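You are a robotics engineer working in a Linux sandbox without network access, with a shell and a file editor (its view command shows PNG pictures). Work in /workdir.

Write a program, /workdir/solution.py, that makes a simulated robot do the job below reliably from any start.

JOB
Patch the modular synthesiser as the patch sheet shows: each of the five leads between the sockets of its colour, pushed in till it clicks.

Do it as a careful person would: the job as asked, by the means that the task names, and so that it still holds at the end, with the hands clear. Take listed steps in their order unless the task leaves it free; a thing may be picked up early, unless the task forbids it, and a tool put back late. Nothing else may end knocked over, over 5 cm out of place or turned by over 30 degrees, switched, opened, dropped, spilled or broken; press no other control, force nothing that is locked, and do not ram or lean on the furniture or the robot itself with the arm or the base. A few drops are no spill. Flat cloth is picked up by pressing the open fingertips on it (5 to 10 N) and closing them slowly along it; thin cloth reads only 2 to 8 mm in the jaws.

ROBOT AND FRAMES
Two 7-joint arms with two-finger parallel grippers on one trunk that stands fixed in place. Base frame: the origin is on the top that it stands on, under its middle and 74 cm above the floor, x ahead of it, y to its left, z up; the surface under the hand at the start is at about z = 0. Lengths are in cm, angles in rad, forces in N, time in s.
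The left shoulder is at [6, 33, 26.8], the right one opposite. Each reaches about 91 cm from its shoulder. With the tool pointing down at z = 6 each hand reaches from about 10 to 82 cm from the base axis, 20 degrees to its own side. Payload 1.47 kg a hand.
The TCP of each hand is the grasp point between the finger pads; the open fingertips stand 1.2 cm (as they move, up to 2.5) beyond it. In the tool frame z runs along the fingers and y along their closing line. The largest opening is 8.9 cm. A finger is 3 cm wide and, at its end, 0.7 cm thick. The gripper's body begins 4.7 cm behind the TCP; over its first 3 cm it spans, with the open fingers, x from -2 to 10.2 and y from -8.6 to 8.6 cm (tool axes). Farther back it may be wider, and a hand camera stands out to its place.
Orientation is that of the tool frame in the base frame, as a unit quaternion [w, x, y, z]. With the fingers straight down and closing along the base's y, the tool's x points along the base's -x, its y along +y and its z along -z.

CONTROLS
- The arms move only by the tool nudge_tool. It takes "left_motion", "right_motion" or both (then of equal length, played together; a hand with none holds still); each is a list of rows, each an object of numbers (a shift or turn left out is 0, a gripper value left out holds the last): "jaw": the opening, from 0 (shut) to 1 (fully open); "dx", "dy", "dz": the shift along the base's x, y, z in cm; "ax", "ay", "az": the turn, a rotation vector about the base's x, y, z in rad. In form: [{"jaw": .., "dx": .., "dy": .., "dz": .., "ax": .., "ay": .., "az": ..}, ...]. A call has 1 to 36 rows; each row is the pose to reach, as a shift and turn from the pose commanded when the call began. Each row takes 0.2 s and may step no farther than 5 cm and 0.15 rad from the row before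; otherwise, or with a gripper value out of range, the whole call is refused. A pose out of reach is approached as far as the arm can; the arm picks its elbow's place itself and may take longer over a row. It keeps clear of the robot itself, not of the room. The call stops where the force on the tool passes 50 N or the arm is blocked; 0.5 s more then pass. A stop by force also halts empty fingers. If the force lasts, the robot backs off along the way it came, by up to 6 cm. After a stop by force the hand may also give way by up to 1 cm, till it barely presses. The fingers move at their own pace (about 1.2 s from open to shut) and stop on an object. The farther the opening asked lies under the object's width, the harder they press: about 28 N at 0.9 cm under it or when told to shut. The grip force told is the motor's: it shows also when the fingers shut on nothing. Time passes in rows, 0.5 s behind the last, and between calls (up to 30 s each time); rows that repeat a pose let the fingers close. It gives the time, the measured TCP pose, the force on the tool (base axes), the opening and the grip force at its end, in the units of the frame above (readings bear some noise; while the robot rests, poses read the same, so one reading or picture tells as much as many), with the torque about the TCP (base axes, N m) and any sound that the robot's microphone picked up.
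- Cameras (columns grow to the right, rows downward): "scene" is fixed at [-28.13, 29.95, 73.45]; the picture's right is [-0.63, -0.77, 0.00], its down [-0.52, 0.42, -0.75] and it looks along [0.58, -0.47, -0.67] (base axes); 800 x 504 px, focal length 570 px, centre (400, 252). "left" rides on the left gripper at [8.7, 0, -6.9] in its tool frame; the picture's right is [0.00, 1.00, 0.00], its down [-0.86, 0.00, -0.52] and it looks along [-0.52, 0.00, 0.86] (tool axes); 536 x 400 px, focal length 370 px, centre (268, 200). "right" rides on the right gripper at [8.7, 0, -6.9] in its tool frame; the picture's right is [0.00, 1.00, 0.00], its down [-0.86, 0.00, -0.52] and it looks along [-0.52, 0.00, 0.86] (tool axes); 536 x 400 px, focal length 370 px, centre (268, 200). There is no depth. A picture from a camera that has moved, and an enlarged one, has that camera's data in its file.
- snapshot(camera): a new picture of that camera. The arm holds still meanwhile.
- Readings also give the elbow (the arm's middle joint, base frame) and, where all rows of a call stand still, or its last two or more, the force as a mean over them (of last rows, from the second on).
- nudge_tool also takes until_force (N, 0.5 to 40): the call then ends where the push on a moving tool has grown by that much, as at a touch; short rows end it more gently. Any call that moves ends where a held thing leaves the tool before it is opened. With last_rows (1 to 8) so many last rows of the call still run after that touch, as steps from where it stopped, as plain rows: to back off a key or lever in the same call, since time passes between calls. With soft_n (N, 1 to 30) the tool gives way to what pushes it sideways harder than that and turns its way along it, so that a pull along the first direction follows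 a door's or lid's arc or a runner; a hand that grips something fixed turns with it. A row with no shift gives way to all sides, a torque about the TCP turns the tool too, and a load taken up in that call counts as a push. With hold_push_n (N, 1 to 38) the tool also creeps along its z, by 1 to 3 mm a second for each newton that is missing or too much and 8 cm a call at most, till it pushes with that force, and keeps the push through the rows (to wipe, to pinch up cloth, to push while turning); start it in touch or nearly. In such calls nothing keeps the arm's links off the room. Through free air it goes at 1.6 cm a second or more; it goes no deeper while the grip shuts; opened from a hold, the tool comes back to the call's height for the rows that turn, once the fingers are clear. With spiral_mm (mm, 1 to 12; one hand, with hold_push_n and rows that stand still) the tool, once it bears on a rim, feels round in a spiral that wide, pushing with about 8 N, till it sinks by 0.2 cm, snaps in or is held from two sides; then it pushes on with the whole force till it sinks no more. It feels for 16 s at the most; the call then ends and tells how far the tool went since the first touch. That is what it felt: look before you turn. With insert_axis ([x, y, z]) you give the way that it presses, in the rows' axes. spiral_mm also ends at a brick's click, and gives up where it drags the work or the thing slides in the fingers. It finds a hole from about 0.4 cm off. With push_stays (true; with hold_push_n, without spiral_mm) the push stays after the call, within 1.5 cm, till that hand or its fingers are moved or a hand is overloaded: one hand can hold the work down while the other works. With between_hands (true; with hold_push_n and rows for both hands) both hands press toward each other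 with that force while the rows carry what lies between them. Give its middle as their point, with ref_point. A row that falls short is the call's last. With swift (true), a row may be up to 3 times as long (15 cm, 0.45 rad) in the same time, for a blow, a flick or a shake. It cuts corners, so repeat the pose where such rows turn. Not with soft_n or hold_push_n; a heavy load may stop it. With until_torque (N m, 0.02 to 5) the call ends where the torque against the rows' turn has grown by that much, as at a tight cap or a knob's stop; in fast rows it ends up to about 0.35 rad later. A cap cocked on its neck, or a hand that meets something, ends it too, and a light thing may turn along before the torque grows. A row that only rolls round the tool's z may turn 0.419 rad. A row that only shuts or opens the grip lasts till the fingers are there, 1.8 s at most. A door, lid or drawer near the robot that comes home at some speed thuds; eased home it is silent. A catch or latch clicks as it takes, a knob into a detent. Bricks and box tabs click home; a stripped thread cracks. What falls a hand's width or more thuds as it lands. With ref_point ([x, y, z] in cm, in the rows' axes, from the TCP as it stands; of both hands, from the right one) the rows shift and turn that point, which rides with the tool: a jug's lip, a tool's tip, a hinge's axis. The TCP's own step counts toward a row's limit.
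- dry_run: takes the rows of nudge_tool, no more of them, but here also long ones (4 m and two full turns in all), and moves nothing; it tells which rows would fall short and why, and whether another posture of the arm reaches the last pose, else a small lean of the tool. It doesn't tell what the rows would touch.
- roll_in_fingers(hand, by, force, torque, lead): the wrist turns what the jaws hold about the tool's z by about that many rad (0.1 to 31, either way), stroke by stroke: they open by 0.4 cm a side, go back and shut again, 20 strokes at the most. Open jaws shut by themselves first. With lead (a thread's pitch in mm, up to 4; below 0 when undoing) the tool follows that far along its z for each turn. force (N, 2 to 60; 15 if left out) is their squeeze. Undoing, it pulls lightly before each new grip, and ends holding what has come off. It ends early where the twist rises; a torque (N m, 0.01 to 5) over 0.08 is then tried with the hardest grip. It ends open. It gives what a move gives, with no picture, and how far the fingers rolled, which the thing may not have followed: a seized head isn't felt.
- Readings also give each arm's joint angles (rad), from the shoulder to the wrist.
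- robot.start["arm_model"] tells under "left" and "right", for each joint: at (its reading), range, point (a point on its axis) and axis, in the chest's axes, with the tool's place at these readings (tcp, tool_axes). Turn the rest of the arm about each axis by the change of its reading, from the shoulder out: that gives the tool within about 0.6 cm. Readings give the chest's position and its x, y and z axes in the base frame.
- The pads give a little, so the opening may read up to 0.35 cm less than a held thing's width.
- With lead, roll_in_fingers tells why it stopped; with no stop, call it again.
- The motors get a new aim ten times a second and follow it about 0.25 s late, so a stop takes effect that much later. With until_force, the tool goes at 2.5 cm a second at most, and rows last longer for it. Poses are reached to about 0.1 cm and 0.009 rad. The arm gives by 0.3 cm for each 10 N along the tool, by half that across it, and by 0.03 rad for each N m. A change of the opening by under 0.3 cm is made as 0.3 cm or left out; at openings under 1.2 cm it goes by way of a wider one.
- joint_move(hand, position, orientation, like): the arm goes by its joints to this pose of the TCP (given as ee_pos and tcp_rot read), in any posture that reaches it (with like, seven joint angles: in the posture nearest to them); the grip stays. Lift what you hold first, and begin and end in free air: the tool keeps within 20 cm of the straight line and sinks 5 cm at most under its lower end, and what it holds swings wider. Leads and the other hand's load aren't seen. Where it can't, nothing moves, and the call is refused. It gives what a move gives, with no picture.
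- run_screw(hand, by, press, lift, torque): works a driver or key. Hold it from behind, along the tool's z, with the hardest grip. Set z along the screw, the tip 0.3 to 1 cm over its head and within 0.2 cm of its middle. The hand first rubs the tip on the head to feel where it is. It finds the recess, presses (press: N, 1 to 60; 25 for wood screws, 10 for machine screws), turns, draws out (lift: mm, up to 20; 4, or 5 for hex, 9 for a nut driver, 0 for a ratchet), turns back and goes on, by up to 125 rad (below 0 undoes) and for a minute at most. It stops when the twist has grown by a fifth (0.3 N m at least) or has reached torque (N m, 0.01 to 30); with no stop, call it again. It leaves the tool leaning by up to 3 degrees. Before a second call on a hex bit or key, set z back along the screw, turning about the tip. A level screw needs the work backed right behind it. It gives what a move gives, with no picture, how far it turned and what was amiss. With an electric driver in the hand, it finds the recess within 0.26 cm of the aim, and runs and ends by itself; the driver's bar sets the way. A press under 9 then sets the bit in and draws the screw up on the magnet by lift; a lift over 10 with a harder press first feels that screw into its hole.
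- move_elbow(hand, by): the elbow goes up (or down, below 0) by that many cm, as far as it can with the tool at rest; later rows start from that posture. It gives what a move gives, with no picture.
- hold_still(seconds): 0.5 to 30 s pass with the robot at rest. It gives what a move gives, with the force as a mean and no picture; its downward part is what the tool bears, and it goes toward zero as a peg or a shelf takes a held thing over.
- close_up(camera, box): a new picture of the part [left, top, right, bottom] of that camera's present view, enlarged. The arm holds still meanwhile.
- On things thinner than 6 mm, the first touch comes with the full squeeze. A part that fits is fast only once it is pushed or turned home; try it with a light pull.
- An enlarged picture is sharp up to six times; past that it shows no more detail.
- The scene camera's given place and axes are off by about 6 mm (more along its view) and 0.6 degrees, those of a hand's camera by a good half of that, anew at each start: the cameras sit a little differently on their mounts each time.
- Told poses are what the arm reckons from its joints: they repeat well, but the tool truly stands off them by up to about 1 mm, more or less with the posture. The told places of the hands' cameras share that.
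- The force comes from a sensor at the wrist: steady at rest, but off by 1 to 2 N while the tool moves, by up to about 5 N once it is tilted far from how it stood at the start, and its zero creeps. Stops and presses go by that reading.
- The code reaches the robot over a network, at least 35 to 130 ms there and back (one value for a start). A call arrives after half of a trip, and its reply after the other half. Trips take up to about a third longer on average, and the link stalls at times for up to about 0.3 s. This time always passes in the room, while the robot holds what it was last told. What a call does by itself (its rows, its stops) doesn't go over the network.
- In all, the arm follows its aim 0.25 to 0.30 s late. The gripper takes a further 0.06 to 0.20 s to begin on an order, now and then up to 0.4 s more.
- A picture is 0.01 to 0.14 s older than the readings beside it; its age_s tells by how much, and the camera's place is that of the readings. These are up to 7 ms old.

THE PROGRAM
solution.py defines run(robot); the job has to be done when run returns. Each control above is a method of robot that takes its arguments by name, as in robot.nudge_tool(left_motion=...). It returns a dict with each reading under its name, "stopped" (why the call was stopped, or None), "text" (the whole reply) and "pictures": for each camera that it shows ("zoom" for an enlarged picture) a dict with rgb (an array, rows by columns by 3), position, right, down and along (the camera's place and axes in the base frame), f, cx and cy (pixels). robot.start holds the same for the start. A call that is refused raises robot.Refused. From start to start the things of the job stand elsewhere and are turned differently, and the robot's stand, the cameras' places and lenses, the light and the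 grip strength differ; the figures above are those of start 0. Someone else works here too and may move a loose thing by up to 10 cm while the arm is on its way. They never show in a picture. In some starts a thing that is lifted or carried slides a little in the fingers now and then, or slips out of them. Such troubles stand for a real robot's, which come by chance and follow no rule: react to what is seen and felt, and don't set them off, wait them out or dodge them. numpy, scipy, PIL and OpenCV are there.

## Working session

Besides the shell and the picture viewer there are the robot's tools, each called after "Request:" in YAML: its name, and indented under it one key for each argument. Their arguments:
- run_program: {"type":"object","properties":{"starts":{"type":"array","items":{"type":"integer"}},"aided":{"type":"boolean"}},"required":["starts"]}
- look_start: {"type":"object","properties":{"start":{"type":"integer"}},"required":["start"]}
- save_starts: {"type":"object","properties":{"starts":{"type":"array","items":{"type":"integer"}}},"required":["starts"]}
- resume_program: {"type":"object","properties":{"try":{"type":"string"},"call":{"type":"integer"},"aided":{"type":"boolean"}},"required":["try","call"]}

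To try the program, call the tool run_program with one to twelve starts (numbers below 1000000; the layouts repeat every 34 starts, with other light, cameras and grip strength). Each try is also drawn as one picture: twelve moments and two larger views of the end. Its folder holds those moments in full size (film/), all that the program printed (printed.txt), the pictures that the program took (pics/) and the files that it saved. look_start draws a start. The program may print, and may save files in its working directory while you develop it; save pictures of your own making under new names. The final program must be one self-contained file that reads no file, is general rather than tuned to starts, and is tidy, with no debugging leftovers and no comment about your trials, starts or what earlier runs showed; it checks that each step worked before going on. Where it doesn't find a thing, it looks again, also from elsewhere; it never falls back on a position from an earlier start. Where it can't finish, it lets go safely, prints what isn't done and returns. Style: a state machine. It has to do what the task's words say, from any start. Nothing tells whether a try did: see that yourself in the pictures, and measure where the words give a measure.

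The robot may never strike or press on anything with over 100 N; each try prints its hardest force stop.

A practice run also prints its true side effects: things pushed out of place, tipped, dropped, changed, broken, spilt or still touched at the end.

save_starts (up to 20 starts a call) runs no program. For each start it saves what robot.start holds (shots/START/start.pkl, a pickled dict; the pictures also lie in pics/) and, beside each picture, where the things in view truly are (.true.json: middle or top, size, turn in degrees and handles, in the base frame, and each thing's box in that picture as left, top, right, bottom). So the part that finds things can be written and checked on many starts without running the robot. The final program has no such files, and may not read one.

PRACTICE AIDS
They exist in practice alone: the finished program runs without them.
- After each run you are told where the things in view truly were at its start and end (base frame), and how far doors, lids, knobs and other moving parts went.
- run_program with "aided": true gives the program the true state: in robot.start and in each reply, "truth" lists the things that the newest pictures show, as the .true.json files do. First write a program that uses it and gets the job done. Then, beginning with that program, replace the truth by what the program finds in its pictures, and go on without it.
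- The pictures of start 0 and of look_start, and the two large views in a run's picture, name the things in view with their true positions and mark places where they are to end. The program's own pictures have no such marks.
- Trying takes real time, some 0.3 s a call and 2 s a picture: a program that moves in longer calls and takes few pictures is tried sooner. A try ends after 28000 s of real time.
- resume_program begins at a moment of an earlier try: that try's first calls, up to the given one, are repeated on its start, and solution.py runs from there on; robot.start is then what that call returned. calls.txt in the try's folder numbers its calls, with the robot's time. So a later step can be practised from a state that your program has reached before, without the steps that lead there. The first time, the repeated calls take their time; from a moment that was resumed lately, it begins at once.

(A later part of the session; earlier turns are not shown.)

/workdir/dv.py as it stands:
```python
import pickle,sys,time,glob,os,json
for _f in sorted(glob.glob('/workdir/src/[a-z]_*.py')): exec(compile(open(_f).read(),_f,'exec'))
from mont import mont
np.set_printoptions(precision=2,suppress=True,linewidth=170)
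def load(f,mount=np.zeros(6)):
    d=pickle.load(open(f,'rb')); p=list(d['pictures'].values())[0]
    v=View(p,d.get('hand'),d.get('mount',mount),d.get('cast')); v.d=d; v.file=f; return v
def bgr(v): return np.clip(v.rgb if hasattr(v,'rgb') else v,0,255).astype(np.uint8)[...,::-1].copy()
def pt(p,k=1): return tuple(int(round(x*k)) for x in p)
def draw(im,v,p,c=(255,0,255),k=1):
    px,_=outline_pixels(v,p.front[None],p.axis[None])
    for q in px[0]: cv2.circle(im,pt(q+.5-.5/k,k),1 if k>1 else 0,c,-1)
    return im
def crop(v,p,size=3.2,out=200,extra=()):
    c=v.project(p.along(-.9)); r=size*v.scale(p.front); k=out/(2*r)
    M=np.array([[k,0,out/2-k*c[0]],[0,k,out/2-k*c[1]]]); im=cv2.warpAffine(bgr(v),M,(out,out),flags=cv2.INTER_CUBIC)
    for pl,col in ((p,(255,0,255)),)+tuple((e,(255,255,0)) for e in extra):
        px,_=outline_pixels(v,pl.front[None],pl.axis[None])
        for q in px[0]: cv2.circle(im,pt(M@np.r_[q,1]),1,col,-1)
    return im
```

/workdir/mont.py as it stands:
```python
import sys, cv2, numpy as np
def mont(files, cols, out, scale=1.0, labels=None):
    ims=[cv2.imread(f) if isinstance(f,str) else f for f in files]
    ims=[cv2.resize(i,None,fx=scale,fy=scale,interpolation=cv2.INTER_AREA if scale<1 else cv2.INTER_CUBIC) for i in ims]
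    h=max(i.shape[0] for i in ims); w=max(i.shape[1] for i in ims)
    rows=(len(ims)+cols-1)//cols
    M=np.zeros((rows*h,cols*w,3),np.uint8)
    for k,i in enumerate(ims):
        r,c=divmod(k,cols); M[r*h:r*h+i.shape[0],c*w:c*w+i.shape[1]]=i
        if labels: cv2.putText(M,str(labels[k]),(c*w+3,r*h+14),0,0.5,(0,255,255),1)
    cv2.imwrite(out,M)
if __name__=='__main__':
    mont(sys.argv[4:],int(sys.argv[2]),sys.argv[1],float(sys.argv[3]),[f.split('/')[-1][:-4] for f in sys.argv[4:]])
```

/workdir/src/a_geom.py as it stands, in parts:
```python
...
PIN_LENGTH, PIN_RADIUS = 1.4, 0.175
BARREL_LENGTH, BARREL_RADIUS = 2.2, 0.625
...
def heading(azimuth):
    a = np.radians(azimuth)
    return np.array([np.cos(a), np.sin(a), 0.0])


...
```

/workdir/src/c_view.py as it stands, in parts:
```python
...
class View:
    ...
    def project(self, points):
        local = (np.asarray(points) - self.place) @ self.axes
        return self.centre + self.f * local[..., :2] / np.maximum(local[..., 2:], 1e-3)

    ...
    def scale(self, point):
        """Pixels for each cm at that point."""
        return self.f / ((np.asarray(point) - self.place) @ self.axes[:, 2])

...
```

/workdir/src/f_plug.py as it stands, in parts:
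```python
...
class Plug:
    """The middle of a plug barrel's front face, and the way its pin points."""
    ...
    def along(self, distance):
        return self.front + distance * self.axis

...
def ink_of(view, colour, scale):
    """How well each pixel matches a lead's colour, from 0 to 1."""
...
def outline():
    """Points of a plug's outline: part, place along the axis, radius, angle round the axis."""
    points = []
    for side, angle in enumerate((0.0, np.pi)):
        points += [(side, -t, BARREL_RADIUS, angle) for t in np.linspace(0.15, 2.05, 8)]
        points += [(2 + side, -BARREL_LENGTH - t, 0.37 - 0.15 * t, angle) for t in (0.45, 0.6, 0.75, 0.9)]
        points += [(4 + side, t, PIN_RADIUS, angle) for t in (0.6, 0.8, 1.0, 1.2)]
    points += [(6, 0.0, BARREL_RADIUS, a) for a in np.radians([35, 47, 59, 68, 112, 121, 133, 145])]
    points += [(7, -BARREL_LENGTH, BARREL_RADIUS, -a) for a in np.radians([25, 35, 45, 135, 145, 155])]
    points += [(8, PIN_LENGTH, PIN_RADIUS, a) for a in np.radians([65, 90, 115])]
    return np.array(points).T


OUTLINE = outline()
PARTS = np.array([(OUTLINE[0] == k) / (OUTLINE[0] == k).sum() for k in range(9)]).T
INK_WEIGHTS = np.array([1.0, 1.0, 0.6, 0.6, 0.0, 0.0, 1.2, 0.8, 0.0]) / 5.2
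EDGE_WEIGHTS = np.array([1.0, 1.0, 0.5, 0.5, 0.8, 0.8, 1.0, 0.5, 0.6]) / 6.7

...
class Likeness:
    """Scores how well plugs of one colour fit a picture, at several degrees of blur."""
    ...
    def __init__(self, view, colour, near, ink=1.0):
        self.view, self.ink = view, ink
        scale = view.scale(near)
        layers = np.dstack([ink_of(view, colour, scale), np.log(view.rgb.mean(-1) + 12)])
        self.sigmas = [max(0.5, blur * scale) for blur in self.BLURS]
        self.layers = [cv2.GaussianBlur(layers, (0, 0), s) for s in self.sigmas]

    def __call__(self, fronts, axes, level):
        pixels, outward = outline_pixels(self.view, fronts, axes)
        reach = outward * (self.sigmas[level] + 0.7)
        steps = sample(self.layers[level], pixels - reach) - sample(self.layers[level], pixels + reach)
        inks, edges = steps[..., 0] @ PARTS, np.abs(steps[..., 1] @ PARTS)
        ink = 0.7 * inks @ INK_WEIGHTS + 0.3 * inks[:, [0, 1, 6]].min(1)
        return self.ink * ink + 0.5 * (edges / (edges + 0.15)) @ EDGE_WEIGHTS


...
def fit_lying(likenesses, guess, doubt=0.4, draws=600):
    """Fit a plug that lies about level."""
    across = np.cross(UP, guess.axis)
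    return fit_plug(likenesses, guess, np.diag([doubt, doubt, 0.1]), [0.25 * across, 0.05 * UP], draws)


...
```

```bash
cd /workdir && cat > t17.py <<'E'
from dv import *
D='runs/017_start21/'
ims=[]
for f in ['v050_pick_red','v052_pick_red','v119_pick_white','v121_pick_white']:
    v=load(D+f+'.pkl'); im=bgr(v); print(f,im.shape,v.f,v.d['mount'])
    c=v.d['colour']
    for t in v.d['truth']:
        if t['name']==c+' mini plug':
            print(t); cv2.circle(im,pt(v.project(t['centre'])),3,(255,0,255),-1)
    near=[t['centre'] for t in v.d['truth'] if t['name']==c+' mini plug'][0]
    ink=ink_of(v,c,v.scale(near)); print(v.scale(near))
    ims.append(np.vstack([cv2.resize(im,(400,300)),cv2.resize(np.dstack([ink*255]*3).astype(np.uint8),(400,300))]))
cv2.imwrite('tmp/a.png',np.hstack(ims))
E
python t17.py
```

```text
v050_pick_red (400, 536, 3) 960.1 [ 0.09  0.38 -0.23  0.   -0.    0.  ]
{'name': 'red mini plug', 'centre': [33.0, -32.5, 0.6], 'size': [1.3, 1.3, 4.6], 'yaw': -88.0, 'tilt': 90, 'foot_top_z': [-0.2, 1.4]}
{'name': 'red mini plug', 'centre': [33.1, -36.7, 0.6], 'size': [1.3, 1.3, 4.6], 'yaw': -88.0, 'tilt': 90, 'foot_top_z': [-0.2, 1.4]}
43.67193785512087
v052_pick_red (400, 536, 3) 808.7 [ 0.09  0.38 -0.23  0.   -0.    0.  ]
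{'name': 'red mini plug', 'centre': [33.0, -32.5, 0.6], 'size': [1.3, 1.3, 4.6], 'yaw': -88.0, 'tilt': 90, 'foot_top_z': [-0.2, 1.4]}
{'name': 'red mini plug', 'centre': [33.1, -36.7, 0.6], 'size': [1.3, 1.3, 4.6], 'yaw': -88.0, 'tilt': 90, 'foot_top_z': [-0.2, 1.4]}
43.56589260080748
v119_pick_white (400, 536, 3) 960.1 [-0.02 -0.2  -0.31  0.01 -0.    0.01]
{'name': 'white mini plug', 'centre': [34.0, 36.1, 0.6], 'size': [1.3, 1.3, 4.6], 'yaw': -111.0, 'tilt': 90, 'foot_top_z': [-0.2, 1.4]}
{'name': 'white mini plug', 'centre': [32.5, 32.2, 0.6], 'size': [1.3, 1.3, 4.6], 'yaw': -111.0, 'tilt': 90, 'foot_top_z': [-0.2, 1.4]}
43.82641791823681
v121_pick_white (400, 536, 3) 812.0 [-0.02 -0.2  -0.31  0.01 -0.    0.01]
{'name': 'white mini plug', 'centre': [34.0, 36.1, 0.6], 'size': [1.3, 1.3, 4.6], 'yaw': -111.0, 'tilt': 90, 'foot_top_z': [-0.2, 1.4]}
{'name': 'white mini plug', 'centre': [32.5, 32.2, 0.6], 'size': [1.3, 1.3, 4.6], 'yaw': -111.0, 'tilt': 90, 'foot_top_z': [-0.2, 1.4]}
44.57286039835459
```

View /workdir/tmp/a.png

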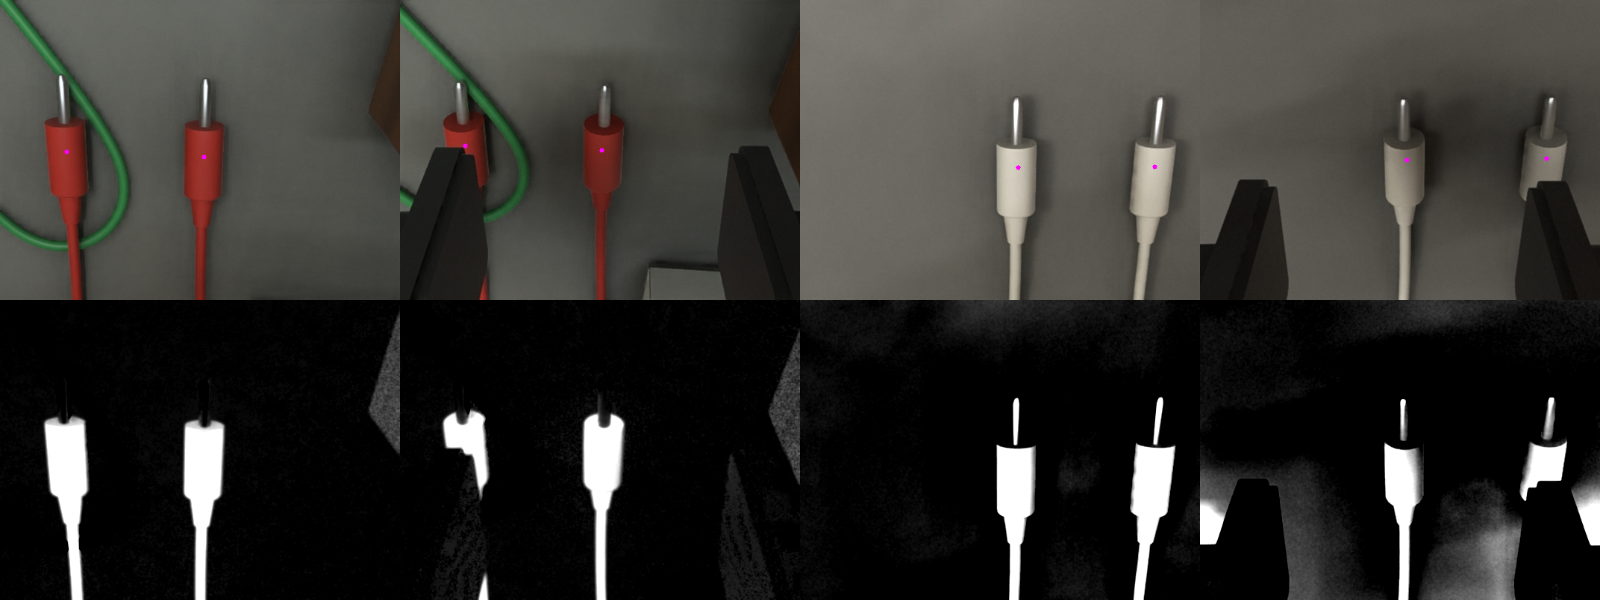

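```bash
cd /workdir && python - <<'E'
import re
p='src/f_plug.py'; s=open(p).read()
s=s.replace('''    points += [(8, PIN_LENGTH, PIN_RADIUS, a) for a in np.radians([65, 90, 115])]
''','''    points += [(8, PIN_LENGTH, PIN_RADIUS, a) for a in np.radians([65, 90, 115])]
    points += [(9, 0.0, BARREL_RADIUS, -a) for a in np.radians([35, 47, 59, 68, 112, 121, 133, 145])]
''')
s=s.replace('''for k in range(9)]).T
INK_WEIGHTS = np.array([1.0, 1.0, 0.6, 0.6, 0.0, 0.0, 1.2, 0.8, 0.0]) / 5.2
EDGE_WEIGHTS = np.array([1.0, 1.0, 0.5, 0.5, 0.8, 0.8, 1.0, 0.5, 0.6]) / 6.7''','''for k in range(10)]).T
INK_WEIGHTS = np.array([1.0, 1.0, 0.6, 0.6, 0.0, 0.0, 1.2, 0.8, 0.0, 0.0]) / 5.2
EDGE_WEIGHTS = np.array([1.0, 1.0, 0.5, 0.5, 0.8, 0.8, 1.0, 0.5, 0.6, 0.5]) / 6.7''')
s=s.replace('''        ink = 0.7 * inks @ INK_WEIGHTS''','''        face_shows = ((self.view.place - fronts) * axes).sum(1) > 0
        edges[:, 9] *= face_shows
        if self.colour == "white":  # in the shade, a white face is as grey as the table
            inks[:, 6] = np.where(face_shows, inks[:, 6] - inks[:, 9], inks[:, 6])
        ink = 0.7 * inks @ INK_WEIGHTS''')
s=s.replace("self.view, self.ink = view, ink","self.view, self.colour, self.ink = view, colour, ink")
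open(p,'w').write(s)
E
cat > t17.py <<'E'
from dv import *
D='runs/017_start21/'
ims=[]
for f,az,k in [('v050_pick_red',182,0),('v052_pick_red',182,0),('v119_pick_white',159,1),('v121_pick_white',159,1),('v127_pick_white',159,1),('v129_pick_white',159,1)]:
    v=load(D+f+'.pkl'); c=v.d['colour']
    T=np.array([t['centre'] for t in v.d['truth'] if t['name']==c+' mini plug'][k])
    for off in(0,.4):
        g=Plug(T+(.9-off)*heading(az),heading(az)); like=Likeness(v,c,T)
        p=fit_lying([like],g); print(f,'%.2f'%p.score,p.along(-.9)-T,p.axis)
    ims.append(crop(v,p,2.6,260))
cv2.imwrite('tmp/a.png',np.hstack(ims))
E
python t17.py; cat t12.py | head -30
```

```text
v050_pick_red 0.68 [-0.02 -0.01 -0.1 ] [-1.   -0.06 -0.01]
v050_pick_red 0.68 [-0.03 -0.01 -0.08] [-1.   -0.06 -0.01]
v052_pick_red 0.75 [-0.01  0.02 -0.09] [-1.   -0.02  0.01]
v052_pick_red 0.75 [ 0.01  0.02 -0.11] [-1.   -0.02  0.01]
v119_pick_white 0.86 [ 0.15 -0.14 -0.16] [-0.93  0.37 -0.02]
v119_pick_white 0.86 [ 0.15 -0.13 -0.13] [-0.93  0.37 -0.02]
v121_pick_white 0.71 [ 0.13 -0.14 -0.12] [-0.93  0.38 -0.01]
v121_pick_white 0.71 [ 0.16 -0.15 -0.17] [-0.93  0.38 -0.01]
v127_pick_white 0.84 [ 0.14 -0.13 -0.18] [-0.93  0.37 -0.01]
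v127_pick_white 0.82 [ 0.13 -0.13 -0.12] [-0.93  0.37 -0.04]
v129_pick_white 0.68 [ 0.12 -0.13 -0.09] [-0.93  0.37 -0.01]
v129_pick_white 0.68 [ 0.14 -0.14 -0.11] [-0.93  0.37 -0.01]
from dv import *
L=pickle.load(open('tmp/layouts.pkl','rb'))
for f in sorted(glob.glob('runs/013_*/over.pkl'))+sorted(glob.glob('runs/014_*/side*.pkl')):
    n=int(f.split('start')[1].split('/')[0]); v=load(f); out=[]; t=time.time()
    for c in COLOURS:
        T=L[n]['plugs'].get(c,[]); seen=[q for q in T if v.shows(q[0],8)]; hit=0
        for p in search_lying(v,c):
            m=[q for q in T if np.linalg.norm(q[0]-p.along(-.9))<1.5]
            if m: hit+=1; out.append('%s%.2f%s'%(c[0],p.score,'' if abs(wrap(m[0][1]-azimuth_of(p.axis)))<8 else '!%d'%wrap(m[0][1]-azimuth_of(p.axis))))
            else: out.append('(%s%.2f@%d,%d)'%(c[0],p.score,*p.front[:2]))
        if hit<len(seen): out.append('MISS'+c[0]*(len(seen)-hit))
    print(n,' '.join(out),'%.1fs'%(time.time()-t))
```

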